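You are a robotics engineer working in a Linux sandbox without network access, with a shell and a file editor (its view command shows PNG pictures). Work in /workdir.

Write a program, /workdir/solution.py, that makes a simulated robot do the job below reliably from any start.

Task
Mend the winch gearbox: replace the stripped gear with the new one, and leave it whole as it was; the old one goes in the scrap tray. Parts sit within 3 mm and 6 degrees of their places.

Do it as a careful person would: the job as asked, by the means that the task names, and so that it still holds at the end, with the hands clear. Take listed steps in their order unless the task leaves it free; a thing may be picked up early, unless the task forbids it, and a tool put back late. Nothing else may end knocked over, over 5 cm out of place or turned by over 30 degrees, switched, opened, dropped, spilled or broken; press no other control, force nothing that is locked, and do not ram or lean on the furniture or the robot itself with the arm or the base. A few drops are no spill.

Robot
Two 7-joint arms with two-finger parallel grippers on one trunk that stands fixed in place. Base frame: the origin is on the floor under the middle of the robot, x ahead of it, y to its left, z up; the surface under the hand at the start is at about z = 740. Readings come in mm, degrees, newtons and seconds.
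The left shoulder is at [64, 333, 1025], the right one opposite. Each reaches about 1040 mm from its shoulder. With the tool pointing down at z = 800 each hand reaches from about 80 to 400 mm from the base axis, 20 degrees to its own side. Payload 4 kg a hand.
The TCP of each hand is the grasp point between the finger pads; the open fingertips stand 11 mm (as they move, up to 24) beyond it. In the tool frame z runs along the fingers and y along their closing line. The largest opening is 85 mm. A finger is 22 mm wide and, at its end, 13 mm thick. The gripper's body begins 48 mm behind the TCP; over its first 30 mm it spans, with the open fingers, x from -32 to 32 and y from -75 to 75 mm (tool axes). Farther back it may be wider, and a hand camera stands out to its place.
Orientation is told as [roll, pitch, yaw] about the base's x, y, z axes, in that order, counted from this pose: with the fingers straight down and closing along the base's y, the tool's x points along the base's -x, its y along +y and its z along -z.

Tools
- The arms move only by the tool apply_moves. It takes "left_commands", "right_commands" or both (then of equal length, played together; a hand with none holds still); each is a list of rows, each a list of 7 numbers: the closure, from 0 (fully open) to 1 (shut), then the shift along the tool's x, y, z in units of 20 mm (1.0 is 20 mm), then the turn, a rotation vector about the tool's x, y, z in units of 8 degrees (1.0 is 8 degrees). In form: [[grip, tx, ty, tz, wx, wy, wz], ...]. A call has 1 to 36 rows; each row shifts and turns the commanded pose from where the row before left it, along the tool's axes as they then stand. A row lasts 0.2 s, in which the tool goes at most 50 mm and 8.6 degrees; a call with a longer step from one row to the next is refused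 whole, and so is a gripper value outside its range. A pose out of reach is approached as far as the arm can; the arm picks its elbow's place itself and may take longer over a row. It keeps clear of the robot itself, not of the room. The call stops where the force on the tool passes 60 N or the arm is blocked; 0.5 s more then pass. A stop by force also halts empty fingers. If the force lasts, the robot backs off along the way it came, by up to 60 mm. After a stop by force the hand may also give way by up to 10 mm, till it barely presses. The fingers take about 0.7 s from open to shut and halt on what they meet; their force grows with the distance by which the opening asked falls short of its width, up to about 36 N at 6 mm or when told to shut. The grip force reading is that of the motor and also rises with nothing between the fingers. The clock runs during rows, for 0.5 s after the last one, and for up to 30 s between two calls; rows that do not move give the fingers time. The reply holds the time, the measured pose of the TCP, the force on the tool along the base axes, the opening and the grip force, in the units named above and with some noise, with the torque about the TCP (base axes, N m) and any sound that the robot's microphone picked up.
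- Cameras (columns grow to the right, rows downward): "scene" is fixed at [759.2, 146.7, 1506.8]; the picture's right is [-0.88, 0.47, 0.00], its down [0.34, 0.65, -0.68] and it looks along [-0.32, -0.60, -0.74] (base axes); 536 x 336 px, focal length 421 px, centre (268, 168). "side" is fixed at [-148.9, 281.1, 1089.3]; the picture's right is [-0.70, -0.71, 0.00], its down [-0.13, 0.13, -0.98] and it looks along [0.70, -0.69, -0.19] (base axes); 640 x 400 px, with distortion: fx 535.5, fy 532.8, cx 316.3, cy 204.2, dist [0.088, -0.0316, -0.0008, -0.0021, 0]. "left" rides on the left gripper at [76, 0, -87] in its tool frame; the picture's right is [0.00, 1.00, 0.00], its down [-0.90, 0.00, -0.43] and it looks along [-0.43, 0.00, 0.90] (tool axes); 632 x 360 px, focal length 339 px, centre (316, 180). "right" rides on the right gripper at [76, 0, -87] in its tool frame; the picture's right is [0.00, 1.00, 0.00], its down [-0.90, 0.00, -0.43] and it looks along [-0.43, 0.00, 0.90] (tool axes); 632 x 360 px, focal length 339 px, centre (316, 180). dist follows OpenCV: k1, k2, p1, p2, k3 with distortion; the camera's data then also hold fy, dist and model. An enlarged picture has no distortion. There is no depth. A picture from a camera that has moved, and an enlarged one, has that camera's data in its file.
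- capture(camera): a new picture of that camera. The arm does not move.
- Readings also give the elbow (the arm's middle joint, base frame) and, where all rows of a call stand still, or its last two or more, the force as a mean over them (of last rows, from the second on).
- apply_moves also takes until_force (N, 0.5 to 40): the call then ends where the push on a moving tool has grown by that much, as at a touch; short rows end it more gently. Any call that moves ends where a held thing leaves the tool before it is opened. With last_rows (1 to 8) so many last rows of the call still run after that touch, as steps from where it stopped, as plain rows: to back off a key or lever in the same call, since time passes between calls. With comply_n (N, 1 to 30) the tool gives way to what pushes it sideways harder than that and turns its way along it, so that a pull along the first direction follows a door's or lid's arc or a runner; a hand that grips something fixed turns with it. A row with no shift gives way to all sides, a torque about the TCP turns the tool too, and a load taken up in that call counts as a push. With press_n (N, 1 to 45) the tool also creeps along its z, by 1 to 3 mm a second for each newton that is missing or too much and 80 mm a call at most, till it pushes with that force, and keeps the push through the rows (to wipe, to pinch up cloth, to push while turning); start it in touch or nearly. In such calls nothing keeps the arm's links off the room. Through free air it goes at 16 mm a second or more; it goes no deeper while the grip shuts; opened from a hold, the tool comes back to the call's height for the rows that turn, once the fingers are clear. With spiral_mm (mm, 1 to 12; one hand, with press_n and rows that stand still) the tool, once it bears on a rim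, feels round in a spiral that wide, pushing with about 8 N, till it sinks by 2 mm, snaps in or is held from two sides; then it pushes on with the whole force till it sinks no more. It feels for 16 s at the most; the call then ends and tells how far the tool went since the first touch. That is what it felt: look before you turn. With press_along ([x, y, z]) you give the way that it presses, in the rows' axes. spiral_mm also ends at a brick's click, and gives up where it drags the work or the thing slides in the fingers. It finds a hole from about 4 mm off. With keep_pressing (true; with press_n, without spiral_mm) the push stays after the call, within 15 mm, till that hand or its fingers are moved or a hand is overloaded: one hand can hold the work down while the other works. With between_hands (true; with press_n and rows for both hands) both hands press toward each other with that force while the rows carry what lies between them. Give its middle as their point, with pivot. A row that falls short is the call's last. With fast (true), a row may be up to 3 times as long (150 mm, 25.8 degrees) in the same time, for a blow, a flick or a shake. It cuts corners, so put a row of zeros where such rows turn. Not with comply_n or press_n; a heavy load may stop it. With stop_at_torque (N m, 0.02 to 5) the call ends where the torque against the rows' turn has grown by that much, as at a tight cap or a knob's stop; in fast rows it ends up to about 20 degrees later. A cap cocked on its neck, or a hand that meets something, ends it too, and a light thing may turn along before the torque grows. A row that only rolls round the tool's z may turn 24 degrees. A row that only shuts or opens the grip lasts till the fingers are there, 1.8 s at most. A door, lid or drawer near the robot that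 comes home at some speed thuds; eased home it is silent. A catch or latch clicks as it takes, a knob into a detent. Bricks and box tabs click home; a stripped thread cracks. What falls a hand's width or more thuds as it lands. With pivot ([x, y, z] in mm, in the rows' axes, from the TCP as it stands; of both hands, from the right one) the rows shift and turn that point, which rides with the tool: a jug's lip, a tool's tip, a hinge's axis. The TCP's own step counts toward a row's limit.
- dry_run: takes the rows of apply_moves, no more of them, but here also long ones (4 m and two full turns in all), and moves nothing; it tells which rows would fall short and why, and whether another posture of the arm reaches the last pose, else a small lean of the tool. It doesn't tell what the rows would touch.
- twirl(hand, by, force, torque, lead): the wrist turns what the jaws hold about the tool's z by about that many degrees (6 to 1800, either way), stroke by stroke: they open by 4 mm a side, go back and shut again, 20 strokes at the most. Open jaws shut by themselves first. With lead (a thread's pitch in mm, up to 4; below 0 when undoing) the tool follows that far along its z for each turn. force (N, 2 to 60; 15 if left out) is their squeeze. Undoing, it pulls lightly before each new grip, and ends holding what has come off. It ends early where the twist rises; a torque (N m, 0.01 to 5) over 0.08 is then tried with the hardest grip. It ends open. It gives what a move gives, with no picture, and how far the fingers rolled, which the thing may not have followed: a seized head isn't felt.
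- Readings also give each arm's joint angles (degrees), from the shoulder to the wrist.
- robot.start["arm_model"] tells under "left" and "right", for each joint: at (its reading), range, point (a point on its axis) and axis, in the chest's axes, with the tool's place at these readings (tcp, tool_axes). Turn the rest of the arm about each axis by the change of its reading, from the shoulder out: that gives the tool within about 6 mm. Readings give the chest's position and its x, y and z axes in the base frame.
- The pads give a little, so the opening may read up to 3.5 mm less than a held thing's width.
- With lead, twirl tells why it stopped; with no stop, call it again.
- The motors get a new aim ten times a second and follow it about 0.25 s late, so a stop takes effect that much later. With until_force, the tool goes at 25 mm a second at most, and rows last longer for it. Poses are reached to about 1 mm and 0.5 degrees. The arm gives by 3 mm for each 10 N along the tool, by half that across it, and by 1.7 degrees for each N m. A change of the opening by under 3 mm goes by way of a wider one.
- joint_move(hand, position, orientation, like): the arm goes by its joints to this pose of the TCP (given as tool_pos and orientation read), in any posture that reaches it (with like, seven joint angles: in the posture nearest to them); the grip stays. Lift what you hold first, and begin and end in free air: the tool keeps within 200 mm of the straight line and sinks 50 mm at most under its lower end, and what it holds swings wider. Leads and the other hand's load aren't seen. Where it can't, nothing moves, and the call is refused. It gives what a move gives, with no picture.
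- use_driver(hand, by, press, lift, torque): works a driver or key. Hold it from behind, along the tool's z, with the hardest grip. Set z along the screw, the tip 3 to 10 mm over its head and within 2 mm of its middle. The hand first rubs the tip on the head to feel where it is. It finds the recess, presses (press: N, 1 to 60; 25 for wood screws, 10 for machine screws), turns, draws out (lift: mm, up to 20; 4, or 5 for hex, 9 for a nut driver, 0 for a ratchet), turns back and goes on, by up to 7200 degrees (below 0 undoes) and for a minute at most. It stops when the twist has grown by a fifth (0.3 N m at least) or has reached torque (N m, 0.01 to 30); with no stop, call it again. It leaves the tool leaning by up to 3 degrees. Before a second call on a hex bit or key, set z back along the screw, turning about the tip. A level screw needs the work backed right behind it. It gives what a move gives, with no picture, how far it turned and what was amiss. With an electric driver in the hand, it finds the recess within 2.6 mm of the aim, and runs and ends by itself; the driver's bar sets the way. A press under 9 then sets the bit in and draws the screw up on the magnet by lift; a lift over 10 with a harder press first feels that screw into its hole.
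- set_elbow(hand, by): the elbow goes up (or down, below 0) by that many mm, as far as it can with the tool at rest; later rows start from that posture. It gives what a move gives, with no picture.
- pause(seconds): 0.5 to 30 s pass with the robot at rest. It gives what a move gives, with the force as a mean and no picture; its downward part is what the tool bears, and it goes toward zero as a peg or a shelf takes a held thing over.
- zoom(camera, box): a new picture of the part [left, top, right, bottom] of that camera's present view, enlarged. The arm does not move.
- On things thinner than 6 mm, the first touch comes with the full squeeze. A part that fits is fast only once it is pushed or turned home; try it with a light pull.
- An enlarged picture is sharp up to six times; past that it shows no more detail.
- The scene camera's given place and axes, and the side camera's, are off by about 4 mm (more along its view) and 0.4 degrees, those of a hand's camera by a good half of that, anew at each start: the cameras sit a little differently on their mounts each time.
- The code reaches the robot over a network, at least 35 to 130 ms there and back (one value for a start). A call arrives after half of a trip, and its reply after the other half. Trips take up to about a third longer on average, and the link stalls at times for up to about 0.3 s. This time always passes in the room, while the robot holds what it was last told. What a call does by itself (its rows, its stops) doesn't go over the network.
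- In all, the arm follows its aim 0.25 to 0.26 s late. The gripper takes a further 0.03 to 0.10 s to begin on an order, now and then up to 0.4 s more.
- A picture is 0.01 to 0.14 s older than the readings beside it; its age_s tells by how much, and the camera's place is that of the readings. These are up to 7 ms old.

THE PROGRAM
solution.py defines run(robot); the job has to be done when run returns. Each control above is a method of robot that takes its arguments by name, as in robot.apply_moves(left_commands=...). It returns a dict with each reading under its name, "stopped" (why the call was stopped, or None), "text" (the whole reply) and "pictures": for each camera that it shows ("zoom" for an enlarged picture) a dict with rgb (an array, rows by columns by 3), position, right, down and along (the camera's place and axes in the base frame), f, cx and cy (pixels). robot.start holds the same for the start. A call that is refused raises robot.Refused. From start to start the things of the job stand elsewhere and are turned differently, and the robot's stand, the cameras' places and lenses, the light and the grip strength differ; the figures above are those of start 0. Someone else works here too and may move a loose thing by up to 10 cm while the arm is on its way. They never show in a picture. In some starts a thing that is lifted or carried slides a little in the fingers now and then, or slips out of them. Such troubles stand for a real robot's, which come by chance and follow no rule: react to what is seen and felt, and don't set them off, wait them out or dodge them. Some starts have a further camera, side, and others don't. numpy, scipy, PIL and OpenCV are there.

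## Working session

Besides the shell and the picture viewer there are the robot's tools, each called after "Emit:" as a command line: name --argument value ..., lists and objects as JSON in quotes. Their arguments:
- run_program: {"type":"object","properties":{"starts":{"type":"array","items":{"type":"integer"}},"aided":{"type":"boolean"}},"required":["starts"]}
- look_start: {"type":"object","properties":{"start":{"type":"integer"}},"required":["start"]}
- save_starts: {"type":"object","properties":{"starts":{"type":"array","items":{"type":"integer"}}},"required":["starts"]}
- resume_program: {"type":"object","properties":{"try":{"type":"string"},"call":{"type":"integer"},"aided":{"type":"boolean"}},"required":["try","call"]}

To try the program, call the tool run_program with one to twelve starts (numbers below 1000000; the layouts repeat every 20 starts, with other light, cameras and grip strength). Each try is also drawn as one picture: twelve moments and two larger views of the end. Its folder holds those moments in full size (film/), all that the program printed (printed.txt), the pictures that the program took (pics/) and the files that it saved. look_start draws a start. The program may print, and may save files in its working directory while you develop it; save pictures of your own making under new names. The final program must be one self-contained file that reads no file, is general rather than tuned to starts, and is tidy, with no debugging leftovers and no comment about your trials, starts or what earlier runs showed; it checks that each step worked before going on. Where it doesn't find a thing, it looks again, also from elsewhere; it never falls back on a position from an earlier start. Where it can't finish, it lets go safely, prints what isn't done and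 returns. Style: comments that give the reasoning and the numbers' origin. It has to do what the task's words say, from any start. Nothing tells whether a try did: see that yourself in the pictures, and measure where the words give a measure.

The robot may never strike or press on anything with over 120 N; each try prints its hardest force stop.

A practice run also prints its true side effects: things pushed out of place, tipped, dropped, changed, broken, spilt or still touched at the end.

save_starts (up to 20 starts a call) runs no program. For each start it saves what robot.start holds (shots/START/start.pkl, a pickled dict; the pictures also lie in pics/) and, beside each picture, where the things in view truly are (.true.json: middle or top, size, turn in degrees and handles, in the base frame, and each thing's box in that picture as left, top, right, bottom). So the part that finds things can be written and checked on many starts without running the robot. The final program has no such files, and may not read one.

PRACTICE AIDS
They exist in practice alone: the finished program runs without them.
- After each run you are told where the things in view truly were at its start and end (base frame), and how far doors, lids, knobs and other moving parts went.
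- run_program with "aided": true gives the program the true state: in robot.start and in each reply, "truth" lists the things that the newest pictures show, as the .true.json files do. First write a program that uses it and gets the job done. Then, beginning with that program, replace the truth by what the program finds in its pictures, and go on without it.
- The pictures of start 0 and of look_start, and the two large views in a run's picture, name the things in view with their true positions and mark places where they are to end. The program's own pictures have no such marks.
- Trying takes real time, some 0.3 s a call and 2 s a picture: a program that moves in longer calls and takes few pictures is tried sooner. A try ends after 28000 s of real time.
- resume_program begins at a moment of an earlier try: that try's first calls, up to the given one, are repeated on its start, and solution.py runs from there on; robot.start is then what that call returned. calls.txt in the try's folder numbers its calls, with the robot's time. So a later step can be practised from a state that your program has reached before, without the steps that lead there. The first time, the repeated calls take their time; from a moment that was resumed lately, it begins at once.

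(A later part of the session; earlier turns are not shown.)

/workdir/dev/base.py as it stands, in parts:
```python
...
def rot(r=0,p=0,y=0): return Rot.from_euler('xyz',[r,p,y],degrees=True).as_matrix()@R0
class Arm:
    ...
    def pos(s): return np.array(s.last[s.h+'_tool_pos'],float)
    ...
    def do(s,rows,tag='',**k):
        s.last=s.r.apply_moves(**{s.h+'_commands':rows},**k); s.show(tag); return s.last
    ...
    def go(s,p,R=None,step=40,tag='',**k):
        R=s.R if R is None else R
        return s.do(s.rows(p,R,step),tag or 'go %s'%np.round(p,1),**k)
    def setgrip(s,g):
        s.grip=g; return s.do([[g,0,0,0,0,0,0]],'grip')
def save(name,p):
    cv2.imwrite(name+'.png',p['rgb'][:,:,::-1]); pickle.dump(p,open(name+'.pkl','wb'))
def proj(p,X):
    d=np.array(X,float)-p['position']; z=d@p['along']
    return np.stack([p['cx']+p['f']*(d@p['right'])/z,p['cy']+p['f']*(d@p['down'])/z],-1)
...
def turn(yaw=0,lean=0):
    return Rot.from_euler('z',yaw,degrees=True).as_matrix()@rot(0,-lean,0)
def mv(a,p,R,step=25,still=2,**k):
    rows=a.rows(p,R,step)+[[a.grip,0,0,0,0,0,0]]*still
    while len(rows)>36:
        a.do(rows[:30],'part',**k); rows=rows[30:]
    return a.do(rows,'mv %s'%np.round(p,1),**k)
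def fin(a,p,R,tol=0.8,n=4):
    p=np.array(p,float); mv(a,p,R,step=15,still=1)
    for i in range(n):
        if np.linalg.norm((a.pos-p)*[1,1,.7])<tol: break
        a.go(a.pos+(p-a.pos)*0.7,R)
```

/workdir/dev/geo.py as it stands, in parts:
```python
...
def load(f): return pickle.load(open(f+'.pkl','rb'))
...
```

```bash
cd /workdir; ls; ls dev runs; cat dev/base.py; cat dev/geo.py; cat dev/mont.py
```

```text
dev
pics
runs
shots
solution.py
start0
dev:
base.py
collect1.py
geo.py
mont.py

runs:
002_start0
003_start0
004_start0
005_start0
006_start0
007_start0
008_start0
008_start1
008_start14
009_start14
010_start0
import numpy as np, cv2, pickle, time
from scipy.spatial.transform import Rotation as Rot
R0=np.diag([-1.,1.,-1.])
def rot(r=0,p=0,y=0): return Rot.from_euler('xyz',[r,p,y],degrees=True).as_matrix()@R0
class Arm:
    def __init__(s,robot,hand='right'):
        s.r=robot; s.h=hand; s.last=robot.start; s.grip=0.0; s.n=0
    @property
    def pos(s): return np.array(s.last[s.h+'_tool_pos'],float)
    @property
    def R(s): return rot(*s.last[s.h+'_orientation'])
    def rows(s,p,R,step=40,turn=7.5,grip=None,p0=None,Ra=None):
        p0=s.pos if p0 is None else p0; Ra=s.R if Ra is None else Ra
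        g=s.grip if grip is None else grip
        d=np.array(p,float)-p0; w=Rot.from_matrix(Ra.T@R).as_rotvec()
        n=max(1,int(np.ceil(max(np.linalg.norm(d)/step,np.degrees(np.linalg.norm(w))/turn))))
        out=[];Rc=Ra
        for i in range(n):
            out.append([g,*(Rc.T@d/n/20),*(np.degrees(w)/n/8)])
            Rc=Rc@Rot.from_rotvec(w/n).as_matrix()
        return [[float(v) for v in r] for r in out]
    def do(s,rows,tag='',**k):
        s.last=s.r.apply_moves(**{s.h+'_commands':rows},**k); s.show(tag); return s.last
    def show(s,tag=''):
        L=s.last;h=s.h
        print(tag,'t',L['t'],L[h+'_tool_pos'],L[h+'_orientation'],'F',L[h+'_contact_force'],'T',L[h+'_torque'],'gap',L[h+'_finger_gap'],L[h+'_finger_force'],'stop',L['stopped'],'pics',list(L.get('pictures',{})))
    def go(s,p,R=None,step=40,tag='',**k):
        R=s.R if R is None else R
        return s.do(s.rows(p,R,step),tag or 'go %s'%np.round(p,1),**k)
    def setgrip(s,g):
        s.grip=g; return s.do([[g,0,0,0,0,0,0]],'grip')
def save(name,p):
    cv2.imwrite(name+'.png',p['rgb'][:,:,::-1]); pickle.dump(p,open(name+'.pkl','wb'))
def proj(p,X):
    d=np.array(X,float)-p['position']; z=d@p['along']
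    return np.stack([p['cx']+p['f']*(d@p['right'])/z,p['cy']+p['f']*(d@p['down'])/z],-1)
def zoomat(robot,cam,p,X,half):
    u,v=proj(p,X); H,W=p['rgb'].shape[:2]
    b=[max(0,u-half),max(0,v-half*.75),min(W,u+half),min(H,v+half*.75)]
    return robot.zoom(camera=cam,box=[int(x) for x in b])['pictures']['zoom']
def truth(r,name):
    for t in r['truth']['things'] if isinstance(r['truth'],dict) else r['truth']:
        if t['name']==name and 'centre' in t: return t
def fine(a,p,R,tol=0.25,n=5):
    for i in range(n):
        a.go(p,R)
        e=np.linalg.norm(a.pos-p); w=np.degrees(Rot.from_matrix(a.R.T@R).magnitude())
        if e<tol and w<0.2: break
def cap(robot,name):
    p=robot.capture(camera='right')['pictures']['right']; save(name,p); return p
def fine(a,p,R,tol=0.6,n=5):
    p=np.array(p,float)
    for i in range(n):
        a.go(p,R)
        e=np.linalg.norm((a.pos-p)*[1,1,.5]); w=np.degrees(Rot.from_matrix(a.R.T@R).magnitude())
        if e<tol and w<0.3: break
def zm(robot,name,p,X,half):
    z=zoomat(robot,'right',p,X,half); save(name,z); return z
def turn(yaw=0,lean=0):
    return Rot.from_euler('z',yaw,degrees=True).as_matrix()@rot(0,-lean,0)
def mv(a,p,R,step=25,still=2,**k):
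    rows=a.rows(p,R,step)+[[a.grip,0,0,0,0,0,0]]*still
    while len(rows)>36:
        a.do(rows[:30],'part',**k); rows=rows[30:]
    return a.do(rows,'mv %s'%np.round(p,1),**k)
def fin(a,p,R,tol=0.8,n=4):
    p=np.array(p,float); mv(a,p,R,step=15,still=1)
    for i in range(n):
        if np.linalg.norm((a.pos-p)*[1,1,.7])<tol: break
        a.go(a.pos+(p-a.pos)*0.7,R)
import numpy as np, cv2, pickle, sys
sys.path.insert(0,'/workdir/dev')
from base import *
def load(f): return pickle.load(open(f+'.pkl','rb'))
def rect(p,c,z,hx,hy,res):
    ys=np.arange(-hy,hy,res)+c[1]; xs=np.arange(-hx,hx,res)+c[0]
    X=np.stack([*np.meshgrid(xs,ys,indexing='ij'),np.full((len(xs),len(ys)),z)],-1)
    uv=(proj(p,X)-0.5).astype(np.float32)
    return cv2.remap(p['rgb'],uv[...,0],uv[...,1],cv2.INTER_CUBIC)
def grid(im,c,hx,hy,res,step=5):
    im=np.ascontiguousarray(im[:,:,::-1])
    for x in np.arange(-int(hx/step)*step,hx,step):
        v=int(round((x+hx)/res)); cv2.line(im,(0,v),(12,v),(0,255,255),1); cv2.putText(im,str(x),(14,v+4),0,.35,(0,255,255),1)
        for y in np.arange(-int(hy/step)*step,hy,step):
            im[v%im.shape[0],int(round((y+hy)/res))%im.shape[1]]=(255,0,255)
            cv2.circle(im,(int(round((y+hy)/res)),v),1,(255,0,255),-1)
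    for y in np.arange(-int(hy/step)*step,hy,step):
        u=int(round((y+hy)/res)); cv2.line(im,(u,0),(u,12),(0,255,255),1); cv2.putText(im,str(y),(u-8,24),0,.35,(0,255,255),1)
    return im
import sys,cv2,numpy as np
out,cols=sys.argv[1],int(sys.argv[2]); ims=[]
for f in sys.argv[3:]:
    im=cv2.imread(f)
    s=min(632/im.shape[1],400/im.shape[0]); im=cv2.resize(im,None,fx=s,fy=s) if s<1 else im
    c=np.zeros((400,632,3),np.uint8); c[:im.shape[0],:im.shape[1]]=im
    cv2.putText(c,'/'.join(f.split('/')[-3:])[-40:],(5,392),0,.5,(0,255,255),1); ims.append(c)
while len(ims)%cols: ims.append(ims[0]*0)
cv2.imwrite(out,np.vstack([np.hstack(ims[i:i+cols]) for i in range(0,len(ims),cols)]))
```

```bash
cd /workdir; cat dev/collect1.py; ls runs/008_start0; cat shots/0/pics/*right*.true.json 2>/dev/null | head -80
```

```text
import numpy as np, cv2, pickle, time
from scipy.spatial.transform import Rotation as Rot
R0=np.diag([-1.,1.,-1.])
def rot(r=0,p=0,y=0): return Rot.from_euler('xyz',[r,p,y],degrees=True).as_matrix()@R0
class Arm:
    def __init__(s,robot,hand='right'):
        s.r=robot; s.h=hand; s.last=robot.start; s.grip=0.0; s.n=0
    @property
    def pos(s): return np.array(s.last[s.h+'_tool_pos'],float)
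    @property
    def R(s): return rot(*s.last[s.h+'_orientation'])
    def rows(s,p,R,step=40,turn=7.5,grip=None,p0=None,Ra=None):
        p0=s.pos if p0 is None else p0; Ra=s.R if Ra is None else Ra
        g=s.grip if grip is None else grip
        d=np.array(p,float)-p0; w=Rot.from_matrix(Ra.T@R).as_rotvec()
        n=max(1,int(np.ceil(max(np.linalg.norm(d)/step,np.degrees(np.linalg.norm(w))/turn))))
        out=[];Rc=Ra
        for i in range(n):
            out.append([g,*(Rc.T@d/n/20),*(np.degrees(w)/n/8)])
            Rc=Rc@Rot.from_rotvec(w/n).as_matrix()
        return [[float(v) for v in r] for r in out]
    def do(s,rows,tag='',**k):
        s.last=s.r.apply_moves(**{s.h+'_commands':rows},**k); s.show(tag); return s.last
    def show(s,tag=''):
        L=s.last;h=s.h
        print(tag,'t',L['t'],L[h+'_tool_pos'],L[h+'_orientation'],'F',L[h+'_contact_force'],'T',L[h+'_torque'],'gap',L[h+'_finger_gap'],L[h+'_finger_force'],'stop',L['stopped'],'pics',list(L.get('pictures',{})))
    def go(s,p,R=None,step=40,tag='',**k):
        R=s.R if R is None else R
        return s.do(s.rows(p,R,step),tag or 'go %s'%np.round(p,1),**k)
    def setgrip(s,g):
        s.grip=g; return s.do([[g,0,0,0,0,0,0]],'grip')
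def save(name,p):
    cv2.imwrite(name+'.png',p['rgb'][:,:,::-1]); pickle.dump(p,open(name+'.pkl','wb'))
def proj(p,X):
    d=np.array(X,float)-p['position']; z=d@p['along']
    return np.stack([p['cx']+p['f']*(d@p['right'])/z,p['cy']+p['f']*(d@p['down'])/z],-1)
def zoomat(robot,cam,p,X,half):
    u,v=proj(p,X); H,W=p['rgb'].shape[:2]
    b=[max(0,u-half),max(0,v-half*.75),min(W,u+half),min(H,v+half*.75)]
    return robot.zoom(camera=cam,box=[int(x) for x in b])['pictures']['zoom']
def truth(r,name):
    for t in r['truth']['things'] if isinstance(r['truth'],dict) else r['truth']:
        if t['name']==name and 'centre' in t: return t
def fine(a,p,R,tol=0.25,n=5):
    for i in range(n):
        a.go(p,R)
        e=np.linalg.norm(a.pos-p); w=np.degrees(Rot.from_matrix(a.R.T@R).magnitude())
        if e<tol and w<0.2: break
def cap(robot,name):
    p=robot.capture(camera='right')['pictures']['right']; save(name,p); return p
def fine(a,p,R,tol=0.6,n=5):
    p=np.array(p,float)
    for i in range(n):
        a.go(p,R)
        e=np.linalg.norm((a.pos-p)*[1,1,.5]); w=np.degrees(Rot.from_matrix(a.R.T@R).magnitude())
        if e<tol and w<0.3: break
def zm(robot,name,p,X,half):
    z=zoomat(robot,'right',p,X,half); save(name,z); return z
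def turn(yaw=0,lean=0):
    return Rot.from_euler('z',yaw,degrees=True).as_matrix()@rot(0,-lean,0)
def mv(a,p,R,step=25,still=2,**k):
    rows=a.rows(p,R,step)+[[a.grip,0,0,0,0,0,0]]*still
    while len(rows)>36:
        a.do(rows[:30],'part',**k); rows=rows[30:]
    return a.do(rows,'mv %s'%np.round(p,1),**k)
def fin(a,p,R,tol=0.8,n=4):
    p=np.array(p,float); mv(a,p,R,step=15,still=1)
    for i in range(n):
        if np.linalg.norm((a.pos-p)*[1,1,.7])<tol: break
        a.go(a.pos+(p-a.pos)*0.7,R)
def run(robot):
    a=Arm(robot); a.show=lambda t='': print(t,a.pos,a.last['right_orientation'],a.last['right_contact_force'],a.last['right_finger_gap'],(a.last['stopped'] or '')[:90])
    known={}
    def note(r):
        for t in r.get('truth',[]):
            if 'centre' in t: known[t['name']]=t
    def shot(name,X=None,half=None):
        if X is None:
            r=robot.capture(camera='right'); p=r['pictures']['right']
        else:
            R=a.R; c=a.pos+R@[77,0,-87]
            cam=dict(position=c,right=R@[0,1,0],down=R@[-.9025,0,-.431],along=R@[-.431,0,.9025],f=339.3,cx=316,cy=180)
            u,v=proj(cam,X); hv=half*360/632
            u=np.clip(u,half,632-half); v=np.clip(v,hv,360-hv)
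            r=robot.zoom(camera='right',box=[int(u-half),int(v-hv),int(u+half),int(v+hv)]); p=r['pictures']['zoom']
        note(r); p=dict(p); p['tool']=(a.pos,a.R); p['gap']=a.last['right_finger_gap']; p['truth']=dict(known); p['keys']=list(r)
        save(name,p); return p
    note(robot.start)
    T=lambda n: np.array(known[n]['centre'])
    G=T('gearbox cover')
    l=Arm(robot,'left'); mv(l,[420,220,1080],rot(),step=40,still=0)
    mv(a,[max(G[0]-250,260),G[1]+30,1040],rot()); shot('svA'); shot('svAz',T('new gear'),60)
    mv(a,[G[0]-40,G[1]+110,1000],rot()); shot('svB')
    B=G*[1,1,0]+[0,0,787]
    def calib(tag):
        mv(a,B+[0,0,110],turn(0)); shot(tag+'0',B,150)
        mv(a,B+[0,10,100],turn(-40)); shot(tag+'1',B,190)
        mv(a,B+[0,10,125],turn(45)); shot(tag+'2',B,180)
        mv(a,B+[-25,0,100],turn(0,22)); shot(tag+'3',B,170)
    calib('cb')
    a.grip=0.38
    mv(a,G+[0,0,65],rot()); shot('cov_pre',G+[0,0,5],200)
    fin(a,G+[0,0,33],rot())
    a.setgrip(1.0); shot('cov_grip')
    mv(a,a.pos+[0,0,12],rot(),step=3,still=0); mv(a,G+[0,0,68],rot(),step=10); shot('cov_held1')
    P=G+[35,165,0]
    mv(a,P+[0,0,68],rot()); shot('cov_held2')
    mv(a,P+[0,0,8],rot(),step=15)
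    a.go(P+[0,0,-15],rot(),step=3,until_force=4,tag='touch'); a.setgrip(0.38)
    mv(a,P+[0,0,60],rot(),step=15); shot('park1',P-[0,0,30],170)
    a.grip=0
    mv(a,P+[-30,-20,140],rot()); shot('park2')
    S=T('stripped gear')
    calib('ob')
    a.grip=0.66
    mv(a,S+[0,0,55],rot()); shot('old_pre',S,120)
    fin(a,S+[0,0,24.5],rot()); a.setgrip(1.0)
    mv(a,a.pos+[0,0,28],rot(),step=3); shot('old_held1',a.pos-[0,0,25],100)
    Y=T('scrap tray')
    wall=G[1]-153
    def pose(y): return turn(-45,12) if y-wall<95 else turn(0,0)
    mv(a,[Y[0],max(Y[1],wall+100),850],rot()); shot('tray1'); shot('old_held2',a.pos-[0,0,25],100)
    Y=T('scrap tray'); Yd=[Y[0],max(Y[1],wall+90)]
    mv(a,[*Yd,795],rot(),step=15); a.go([*Yd,770],rot(),step=3,until_force=4,tag='touch'); a.setgrip(0.6)
    mv(a,[*Yd,880],rot()); a.setgrip(0); shot('tray2')
    calib('eb')
    N=T('new gear'); R=pose(N[1])
    mv(a,[N[0],max(N[1],wall+100),880],rot()); shot('new1'); N=T('new gear'); shot('new1z',N,70); a.grip=0.62
    mv(a,N+[0,0,75],R); shot('new2z',N,80); print(a.last['right_joint angles'])
    fin(a,N+[0,0,24.5],R); shot('new3z',N,110); a.setgrip(1.0)
    mv(a,a.pos+[0,0,20],R,step=8); shot('new_held1',a.pos-[0,0,25],100)
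    mv(a,a.pos+[0,0,55],R,step=15)
    R2=turn(0,12) if N[1]-wall<95 else rot()
    mv(a,S+[0,0,60],R2); shot('new_held2',a.pos-[0,0,25],100); shot('new_held3',a.pos-[0,0,40],200)
    fin(a,S+[0,0,47],R2)
    a.go(S+[0,0,20],R2,step=2,until_force=6,tag='ins')
    ax=R2.T@[0,0,1]
    for s in [1,1,1,-1,-1,-1,-1,-1,-1,1,1,1]:
        if a.pos[2]<S[2]+26: break
        a.do([[1,0,0,0,*(ax*s/8)]]*3,'turn',press_n=5,press_along=list(-ax),pivot=list(-ax*25))
    a.setgrip(0.66); mv(a,S+[0,0,70],rot(),step=10); a.grip=0
    mv(a,B+[0,0,110],turn(0)); shot('done0',B,150)
    mv(a,B+[-25,0,100],turn(0,22)); shot('done1',B,170)
    mv(a,P+[0,0,90],rot()); shot('park3'); P=T('gearbox cover'); a.grip=0.38
    fin(a,P+[0,0,33],rot()); a.setgrip(1.0)
    mv(a,P+[0,0,106],rot(),step=15); shot('cov_held3')
    mv(a,G+[0,0,68],rot()); fin(a,G+[0,0,46],rot()); shot('cov_held4')
    a.go(G+[0,0,28],rot(),step=2,until_force=6,tag='cover in'); a.setgrip(0.38)
    mv(a,B+[0,0,110],turn(0)); shot('end0',B,150)
calls.txt
cb0.pkl
cb0.png
cb1.pkl
cb1.png
cb2.pkl
cb2.png
cb3.pkl
cb3.png
cov_grip.pkl
cov_grip.png
cov_held1.pkl
cov_held1.png
cov_held2.pkl
cov_held2.png
cov_held3.pkl
cov_held3.png
cov_held4.pkl
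cov_held4.png
cov_pre.pkl
cov_pre.png
done0.pkl
done0.png
done1.pkl
done1.png
eb0.pkl
eb0.png
eb1.pkl
eb1.png
eb2.pkl
eb2.png
eb3.pkl
eb3.png
end0.pkl
end0.png
film
film.png
new1.pkl
new1.png
new1z.pkl
new1z.png
new2z.pkl
new2z.png
new3z.pkl
new3z.png
new_held1.pkl
new_held1.png
new_held2.pkl
new_held2.png
new_held3.pkl
new_held3.png
ob0.pkl
ob0.png
ob1.pkl
ob1.png
ob2.pkl
ob2.png
ob3.pkl
ob3.png
old_held1.pkl
old_held1.png
old_held2.pkl
old_held2.png
old_pre.pkl
old_pre.png
park1.pkl
park1.png
park2.pkl
park2.png
park3.pkl
park3.png
pics
printed.txt
solution.py
svA.pkl
svA.png
svAz.pkl
svAz.png
svB.pkl
svB.png
tray1.pkl
tray1.png
tray2.pkl
tray2.png
{"time_s": 0.0, "things": [{"name": "new gear", "centre": [376.0, -360.0, 751.0], "size": [38.0, 38.0, 22.0], "yaw": 163.0, "tilt": 0, "foot_top_z": [740.0, 762.0], "box": [378, 137, 413, 171]}, {"name": "gearbox cover", "centre": [538.0, -442.0, 800.0], "size": [128.0, 58.0, 44.0], "yaw": -90.0, "tilt": 0, "foot_top_z": [778.0, 822.0], "handles": [[538.0, -442.0, 815.0]], "box": [277, 261, 380, 307]}, {"name": "stripped gear", "centre": [538.0, -428.0, 790.0], "size": [38.0, 38.0, 22.0], "yaw": -90.0, "tilt": 0, "foot_top_z": [779.0, 801.0], "box": [322, 264, 354, 292]}, {"name": "scrap tray", "top": [353.0, -489.0, 744.0], "size": [89.0, 89.0], "yaw": 45.0}, {"name": "folded orange t-shirt", "centre": [405.0, -202.0, 771.0], "size": [189.0, 229.0, 21.0], "yaw": -89.0, "tilt": 0, "foot_top_z": [758.0, 783.0], "box": [441, 83, 631, 252]}, {"name": "microfiber cloth", "centre": [594.0, -54.0, 759.0], "corners": [[573.0, 55.0, 741.0], [592.0, -180.0, 741.0], [674.0, -167.0, 741.0], [622.0, 42.0, 741.0]], "top_z": 801.0, "box": [519, 264, 632, 326]}, {"name": "scrap tray", "centre": [353.0, -489.0, 751.0], "size": [95.0, 95.0,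 22.0], "yaw": 45.0, "tilt": 0, "foot_top_z": [740.0, 762.0], "box": [235, 83, 344, 190]}, {"name": "folded orange t-shirt", "centre": [408.0, -198.0, 750.0], "size": [189.0, 229.0, 21.0], "yaw": -91.0, "tilt": 0, "foot_top_z": [738.0, 762.0], "box": [437, 85, 507, 234]}, {"name": "scrap cup", "centre": [758.0, -38.0, 770.0], "size": [68.0, 66.0, 60.0], "yaw": -100.0, "tilt": 0, "foot_top_z": [740.0, 800.0]}]}
```

```bash
cd /workdir; R=runs/008_start0; python dev/mont.py /tmp/m1.png 3 $R/svA.png $R/svB.png $R/cb0.png $R/cb1.png $R/cb2.png $R/cb3.png $R/cov_pre.png $R/cov_held1.png $R/park1.png; python dev/mont.py /tmp/m2.png 3 $R/ob0.png $R/ob3.png $R/eb0.png $R/eb1.png $R/eb2.png $R/eb3.png $R/new1.png $R/new2z.png $R/new_held2.png $R/new_held3.png $R/done0.png $R/cov_held4.png
```

```text
(no output)
```

View /tmp/m1.png

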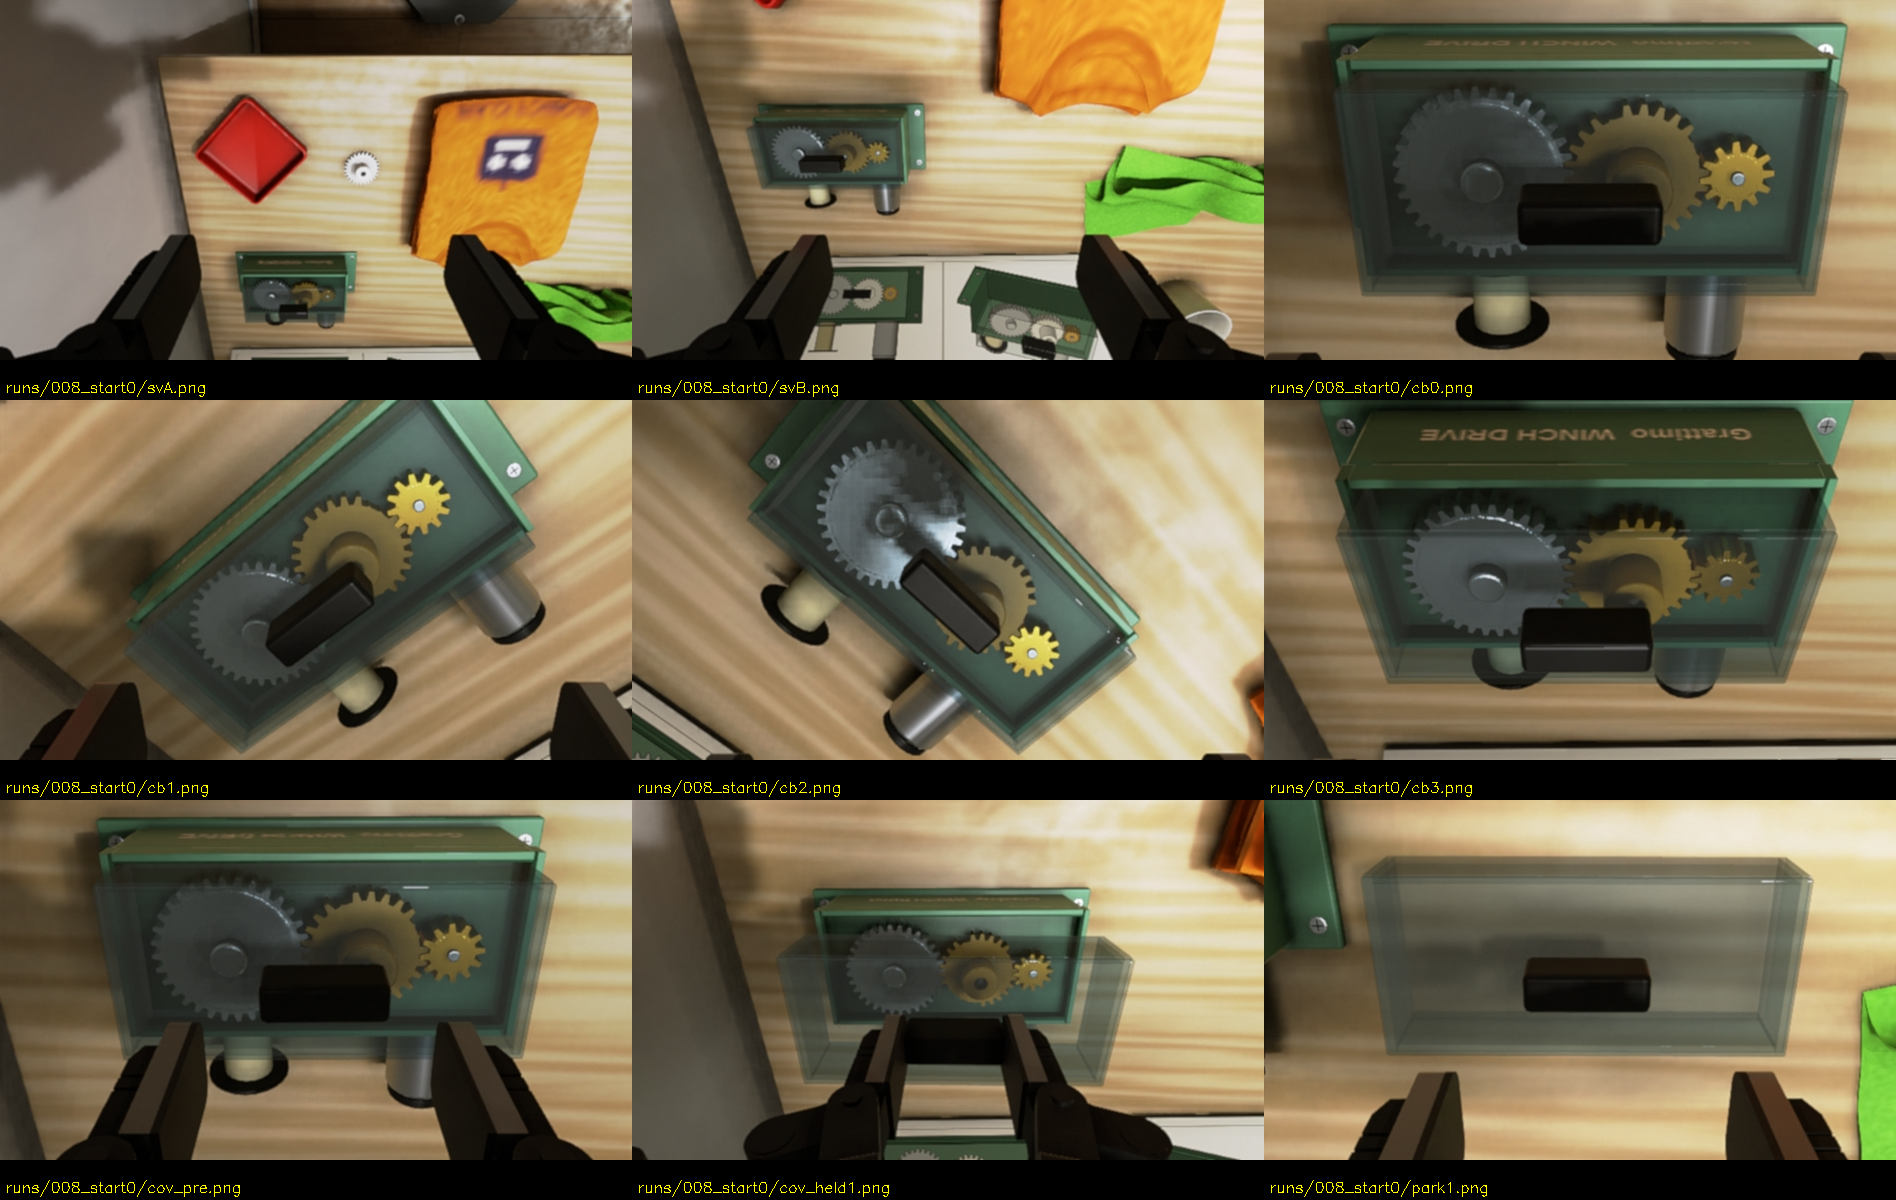

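View /tmp/m2.png

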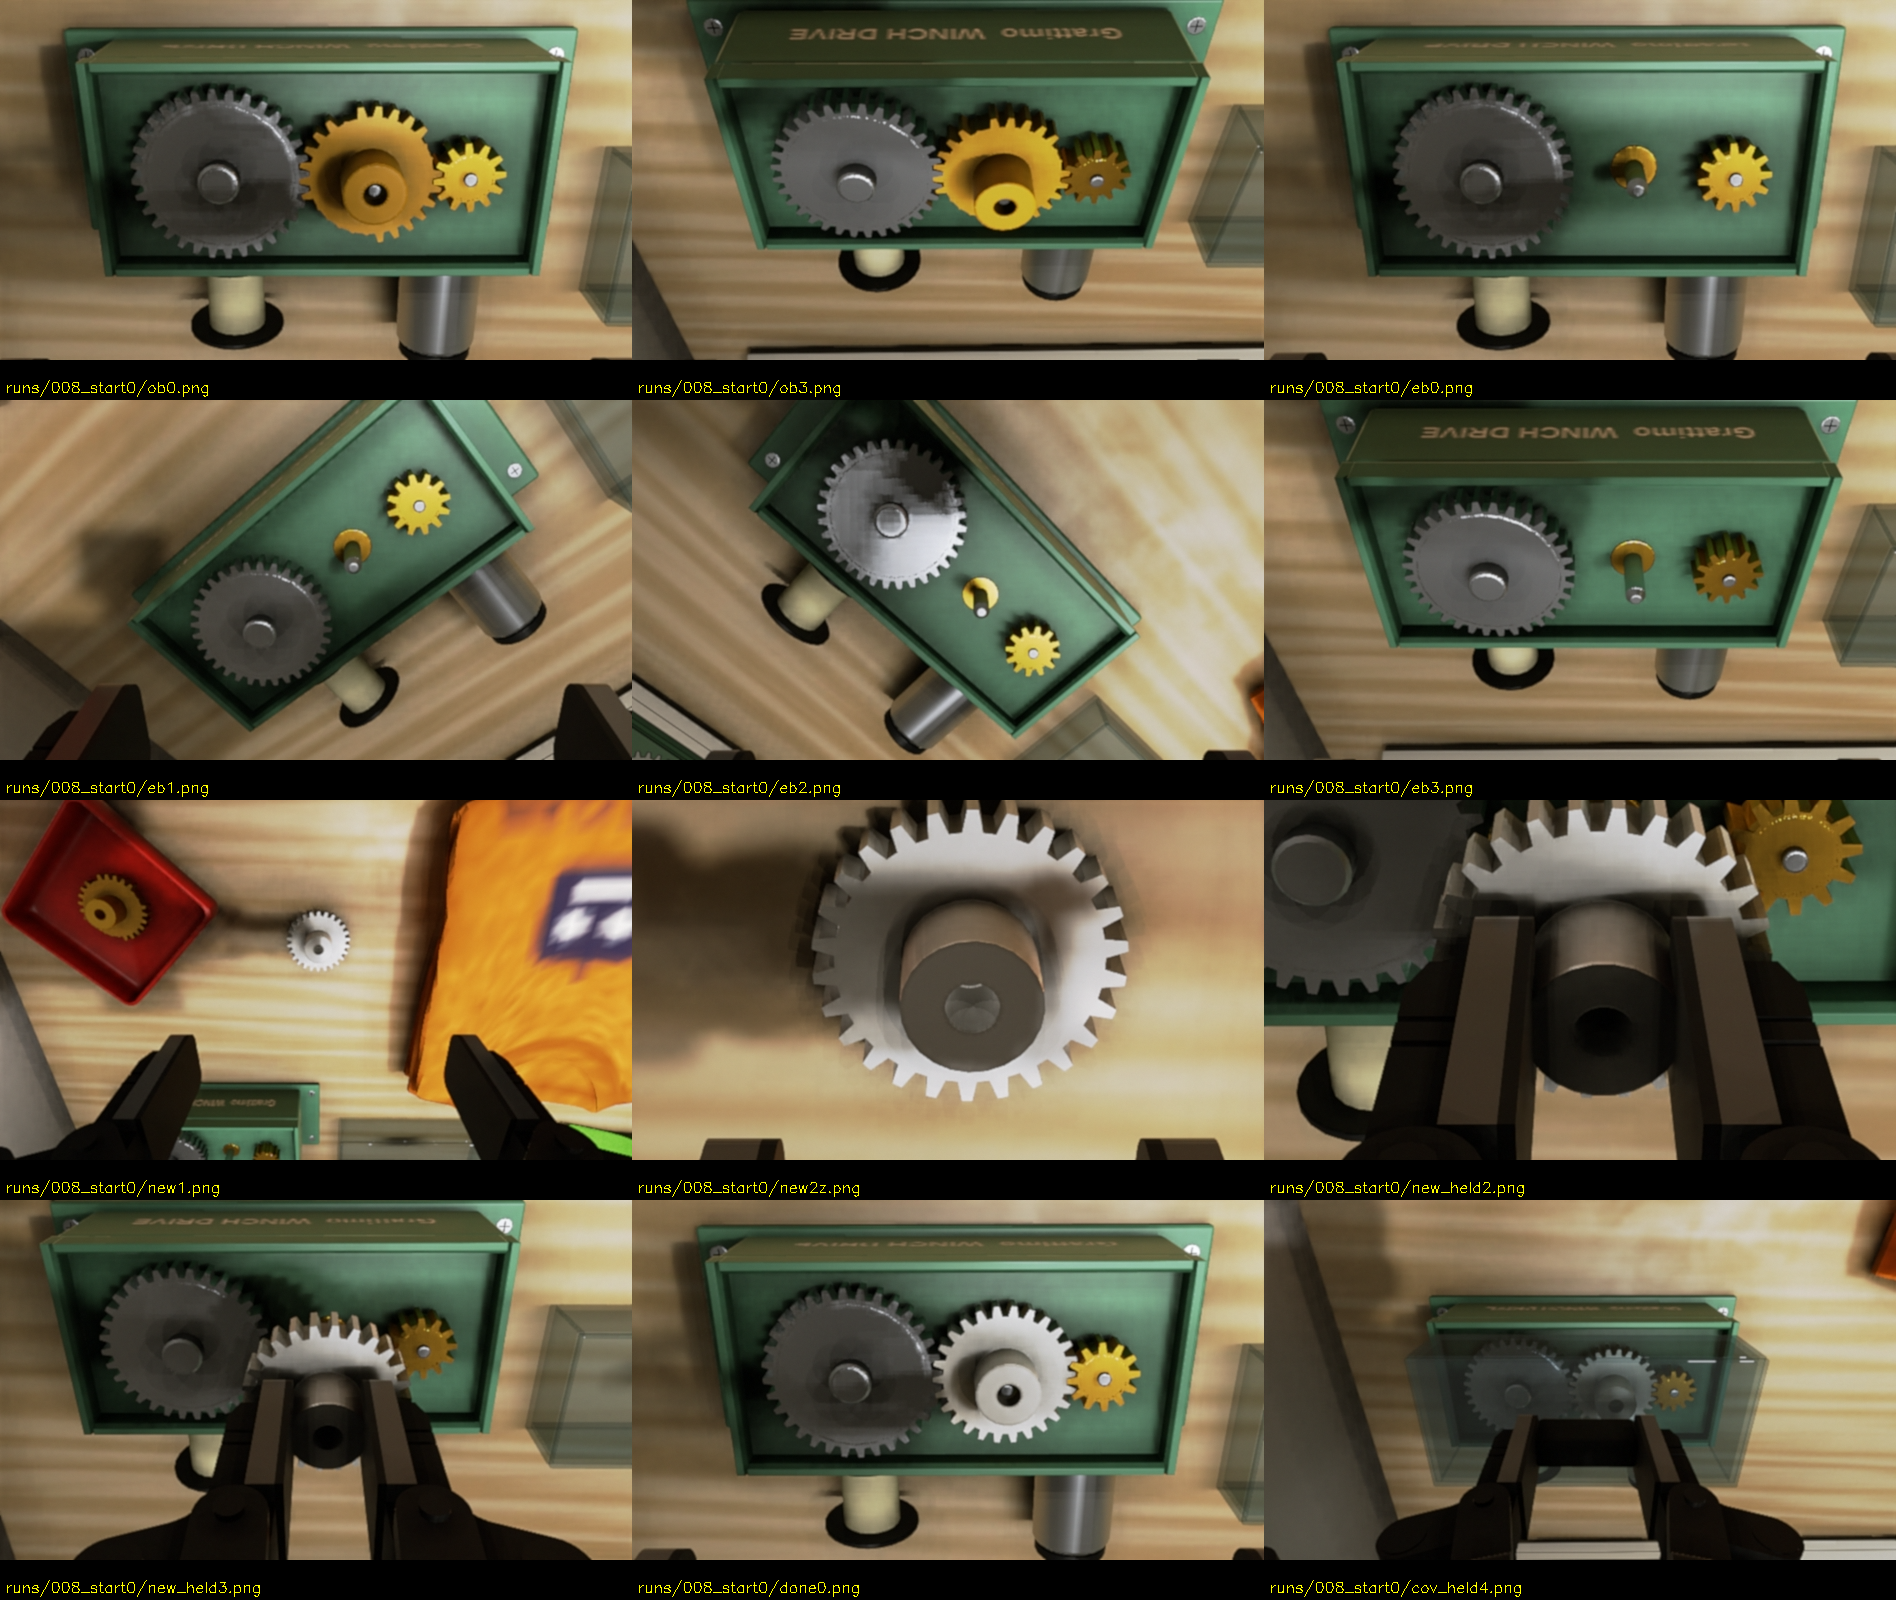

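```bash
cd /workdir; python - <<'E'
import pickle
for i in range(20):
    s=pickle.load(open(f'shots/{i}/start.pkl','rb'))
    p=s['pictures']['right']
    print(i,list(s['pictures']),[k for k in p if k not in('rgb','position','right','down','along')],p['rgb'].shape,p['f'],p['cx'],p['cy'])
E
cat > dev/collect2.py <<'E'
class Lost(Exception): pass
def run(robot):
    a=Arm(robot); a.show=lambda t='': print(t,a.last['t'],a.pos,a.last['right_orientation'],a.last['right_contact_force'],a.last['right_finger_gap'],(a.last['stopped'] or '')[:200])
    known={}
    def note(r):
        for t in r.get('truth',[]):
            if 'centre' in t:
                o=known.get(t['name'])
                if o and t['name'] in ('new gear','scrap tray','gearbox cover','stripped gear') and np.linalg.norm(np.subtract(o['centre'],t['centre']))>2: print('   TRUTH',t['name'],o['centre'],'->',t['centre'],t.get('yaw'),t.get('tilt'),'rel',np.round(t['centre']-a.pos,1))
                known[t['name']]=t
    def shot(name,X=None,half=None):
        if X is None:
            r=robot.capture(camera='right'); p=r['pictures']['right']
        else:
            R=a.R; c=a.pos+R@[77,0,-87]
            cam=dict(position=c,right=R@[0,1,0],down=R@[-.9025,0,-.431],along=R@[-.431,0,.9025],f=339.3,cx=316,cy=180)
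            u,v=proj(cam,X); hv=half*360/632
            u=np.clip(u,half,632-half); v=np.clip(v,hv,360-hv)
            r=robot.zoom(camera='right',box=[int(u-half),int(v-hv),int(u+half),int(v+hv)]); p=r['pictures']['zoom']
        note(r); p=dict(p); p['tool']=(a.pos,a.R); p['gap']=a.last['right_finger_gap']; p['truth']=dict(known); p['keys']=list(r)
        save(name,p); return p
    def held(w):
        if a.last['right_finger_gap']<w-5 or 'left' in (a.last['stopped'] or '') :
            print('LOST',a.last['text']); shot('lost0'); a.grip=0; mv(a,a.pos+[-20,0,60],rot()); shot('lost1'); raise Lost
    note(robot.start)
    T=lambda n: np.array(known[n]['centre'])
    try:
      G=T('gearbox cover')
      l=Arm(robot,'left'); l.show=lambda t:0; mv(l,[420,220,1080],rot(),step=40,still=0)
      mv(a,[max(G[0]-250,260),G[1]+30,1040],rot()); shot('svA')
      mv(a,[G[0]-40,G[1]+110,1000],rot()); shot('svB')
      B=G*[1,1,0]+[0,0,787]
      mv(a,B+[0,0,110],turn(0)); shot('cb0',B,150)
      mv(a,B+[0,10,100],turn(-40)); shot('cb1',B,190)
      mv(a,B+[0,10,125],turn(45)); shot('cb2',B,180)
      mv(a,B+[-25,0,100],turn(0,22)); shot('cb3',B,170)
      a.grip=0.38
      mv(a,G+[0,0,65],rot())
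      fin(a,G+[0,0,33],rot())
      a.setgrip(1.0)
      mv(a,a.pos+[0,0,12],rot(),step=3,still=0); held(36); mv(a,G+[0,0,60],rot(),step=10); held(36)
      P=G+[35,165,0]
      mv(a,P+[0,0,60],rot()); held(36); shot('cov_held2')
      mv(a,P+[0,0,8],rot(),step=15); held(36)
      a.go(P+[0,0,-15],rot(),step=3,until_force=4,tag='touch'); a.setgrip(0.38)
      mv(a,P+[0,0,60],rot(),step=15); shot('park1',P-[0,0,30],170)
      S=T('stripped gear')
      a.grip=0.66
      mv(a,S+[0,0,75],rot()); shot('old_pre',S,180)
      fin(a,S+[0,0,26],rot()); a.setgrip(1.0)
      mv(a,a.pos+[0,0,28],rot(),step=3); held(17); shot('old_held1',a.pos-[0,0,25],100)
      Y=T('scrap tray')
      wall=G[1]-153
      def pose(y): return turn(-45,12) if y-wall<95 else turn(0,0)
      mv(a,[Y[0],max(Y[1],wall+100),845],rot()); held(17); shot('tray1')
      Y=T('scrap tray'); Yd=[Y[0],max(Y[1],wall+90)]
      mv(a,[*Yd,845],rot(),step=15)
      mv(a,[*Yd,795],rot(),step=15); held(17); a.go([*Yd,770],rot(),step=3,until_force=4,tag='touch'); a.setgrip(0.6)
      mv(a,[*Yd,880],rot()); a.setgrip(0); shot('tray2')
      N=T('new gear')
      mv(a,[N[0],max(N[1],wall+100),880],rot()); shot('new1'); N=T('new gear'); a.grip=0.66
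      for i in range(3):
        N=T('new gear'); R=pose(N[1])
        mv(a,[N[0],N[1],860],R); mv(a,N+[0,0,75],R); shot('new2z',N,120)
        if np.linalg.norm(T('new gear')-N)<2: break
      fin(a,N+[0,0,26],R); a.setgrip(1.0)
      mv(a,a.pos+[0,0,20],R,step=8); held(17); shot('new_held1',a.pos-[0,0,25],100)
      mv(a,a.pos+[0,0,50],R,step=15); held(17)
      R2=turn(0,12) if N[1]-wall<95 else rot()
      mv(a,S+[0,0,60],R2); held(17); shot('new_held2',a.pos-[0,0,25],100); shot('new_held3',a.pos-[0,0,40],200)
      fin(a,S+[0,0,48],R2); held(17)
      a.go(S+[0,0,20],R2,step=2,until_force=6,tag='ins')
      ax=R2.T@[0,0,1]
      for s in [1,1,1,-1,-1,-1,-1,-1,-1,1,1,1]:
        if a.pos[2]<S[2]+28: break
        a.do([[1,0,0,0,*(ax*s/8)]]*3,'turn',press_n=5,press_along=list(-ax),pivot=list(-ax*25))
      a.setgrip(0.66); mv(a,S+[0,0,70],rot(),step=10); a.grip=0.38
      mv(a,B+[0,0,110],turn(0)); shot('done0',B,150)
      mv(a,P+[0,0,90],rot()); shot('park3'); P=T('gearbox cover')
      fin(a,P+[0,0,33],rot()); a.setgrip(1.0)
      mv(a,P+[0,0,98],rot(),step=15); held(36); shot('cov_held3')
      mv(a,G+[0,0,60],rot()); held(36); fin(a,G+[0,0,46],rot()); shot('cov_held4')
      a.go(G+[0,0,28],rot(),step=2,until_force=4,tag='cover in'); a.setgrip(0.38)
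      mv(a,B+[0,0,110],turn(0)); shot('end0',B,150)
    except Lost: pass
E
cat dev/base.py dev/collect2.py > solution.py
```

```text
0 ['scene', 'right', 'left', 'side'] ['f', 'cx', 'cy', 'age_s'] (360, 632, 3) 339.3 316.0 180.0
1 ['scene', 'right', 'left', 'side'] ['f', 'cx', 'cy', 'age_s'] (360, 632, 3) 339.3 316.0 180.0
2 ['scene', 'right', 'left', 'side'] ['f', 'cx', 'cy', 'age_s'] (360, 632, 3) 339.3 316.0 180.0
3 ['scene', 'right', 'left', 'side'] ['f', 'cx', 'cy', 'age_s'] (360, 632, 3) 339.3 316.0 180.0
4 ['scene', 'right', 'left', 'side'] ['f', 'cx', 'cy', 'age_s'] (360, 632, 3) 339.3 316.0 180.0
5 ['scene', 'right', 'left', 'side'] ['f', 'cx', 'cy', 'age_s'] (360, 632, 3) 339.3 316.0 180.0
6 ['scene', 'right', 'left', 'side'] ['f', 'cx', 'cy', 'age_s'] (360, 632, 3) 339.3 316.0 180.0
7 ['scene', 'right', 'left', 'side'] ['f', 'cx', 'cy', 'age_s'] (360, 632, 3) 339.3 316.0 180.0
8 ['scene', 'right', 'left', 'side'] ['f', 'cx', 'cy', 'age_s'] (360, 632, 3) 339.3 316.0 180.0
9 ['scene', 'right', 'left', 'side'] ['f', 'cx', 'cy', 'age_s'] (360, 632, 3) 339.3 316.0 180.0
10 ['scene', 'right', 'left', 'side'] ['f', 'cx', 'cy', 'age_s'] (360, 632, 3) 339.3 316.0 180.0
11 ['scene', 'right', 'left', 'side'] ['f', 'cx', 'cy', 'age_s'] (360, 632, 3) 339.3 316.0 180.0
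12 ['scene', 'right', 'left', 'side'] ['f', 'cx', 'cy', 'age_s'] (360, 632, 3) 339.3 316.0 180.0
13 ['scene', 'right', 'left', 'side'] ['f', 'cx', 'cy', 'age_s'] (360, 632, 3) 339.3 316.0 180.0
14 ['scene', 'right', 'left', 'side'] ['f', 'cx', 'cy', 'age_s'] (360, 632, 3) 339.3 316.0 180.0
15 ['scene', 'right', 'left', 'side'] ['f', 'cx', 'cy', 'age_s'] (360, 632, 3) 339.3 316.0 180.0
16 ['scene', 'right', 'left', 'side'] ['f', 'cx', 'cy', 'age_s'] (360, 632, 3) 339.3 316.0 180.0
17 ['scene', 'right', 'left', 'side'] ['f', 'cx', 'cy', 'age_s'] (360, 632, 3) 339.3 316.0 180.0
18 ['scene', 'right', 'left', 'side'] ['f', 'cx', 'cy', 'age_s'] (360, 632, 3) 339.3 316.0 180.0
19 ['scene', 'right', 'left', 'side'] ['f', 'cx', 'cy', 'age_s'] (360, 632, 3) 339.3 316.0 180.0
```

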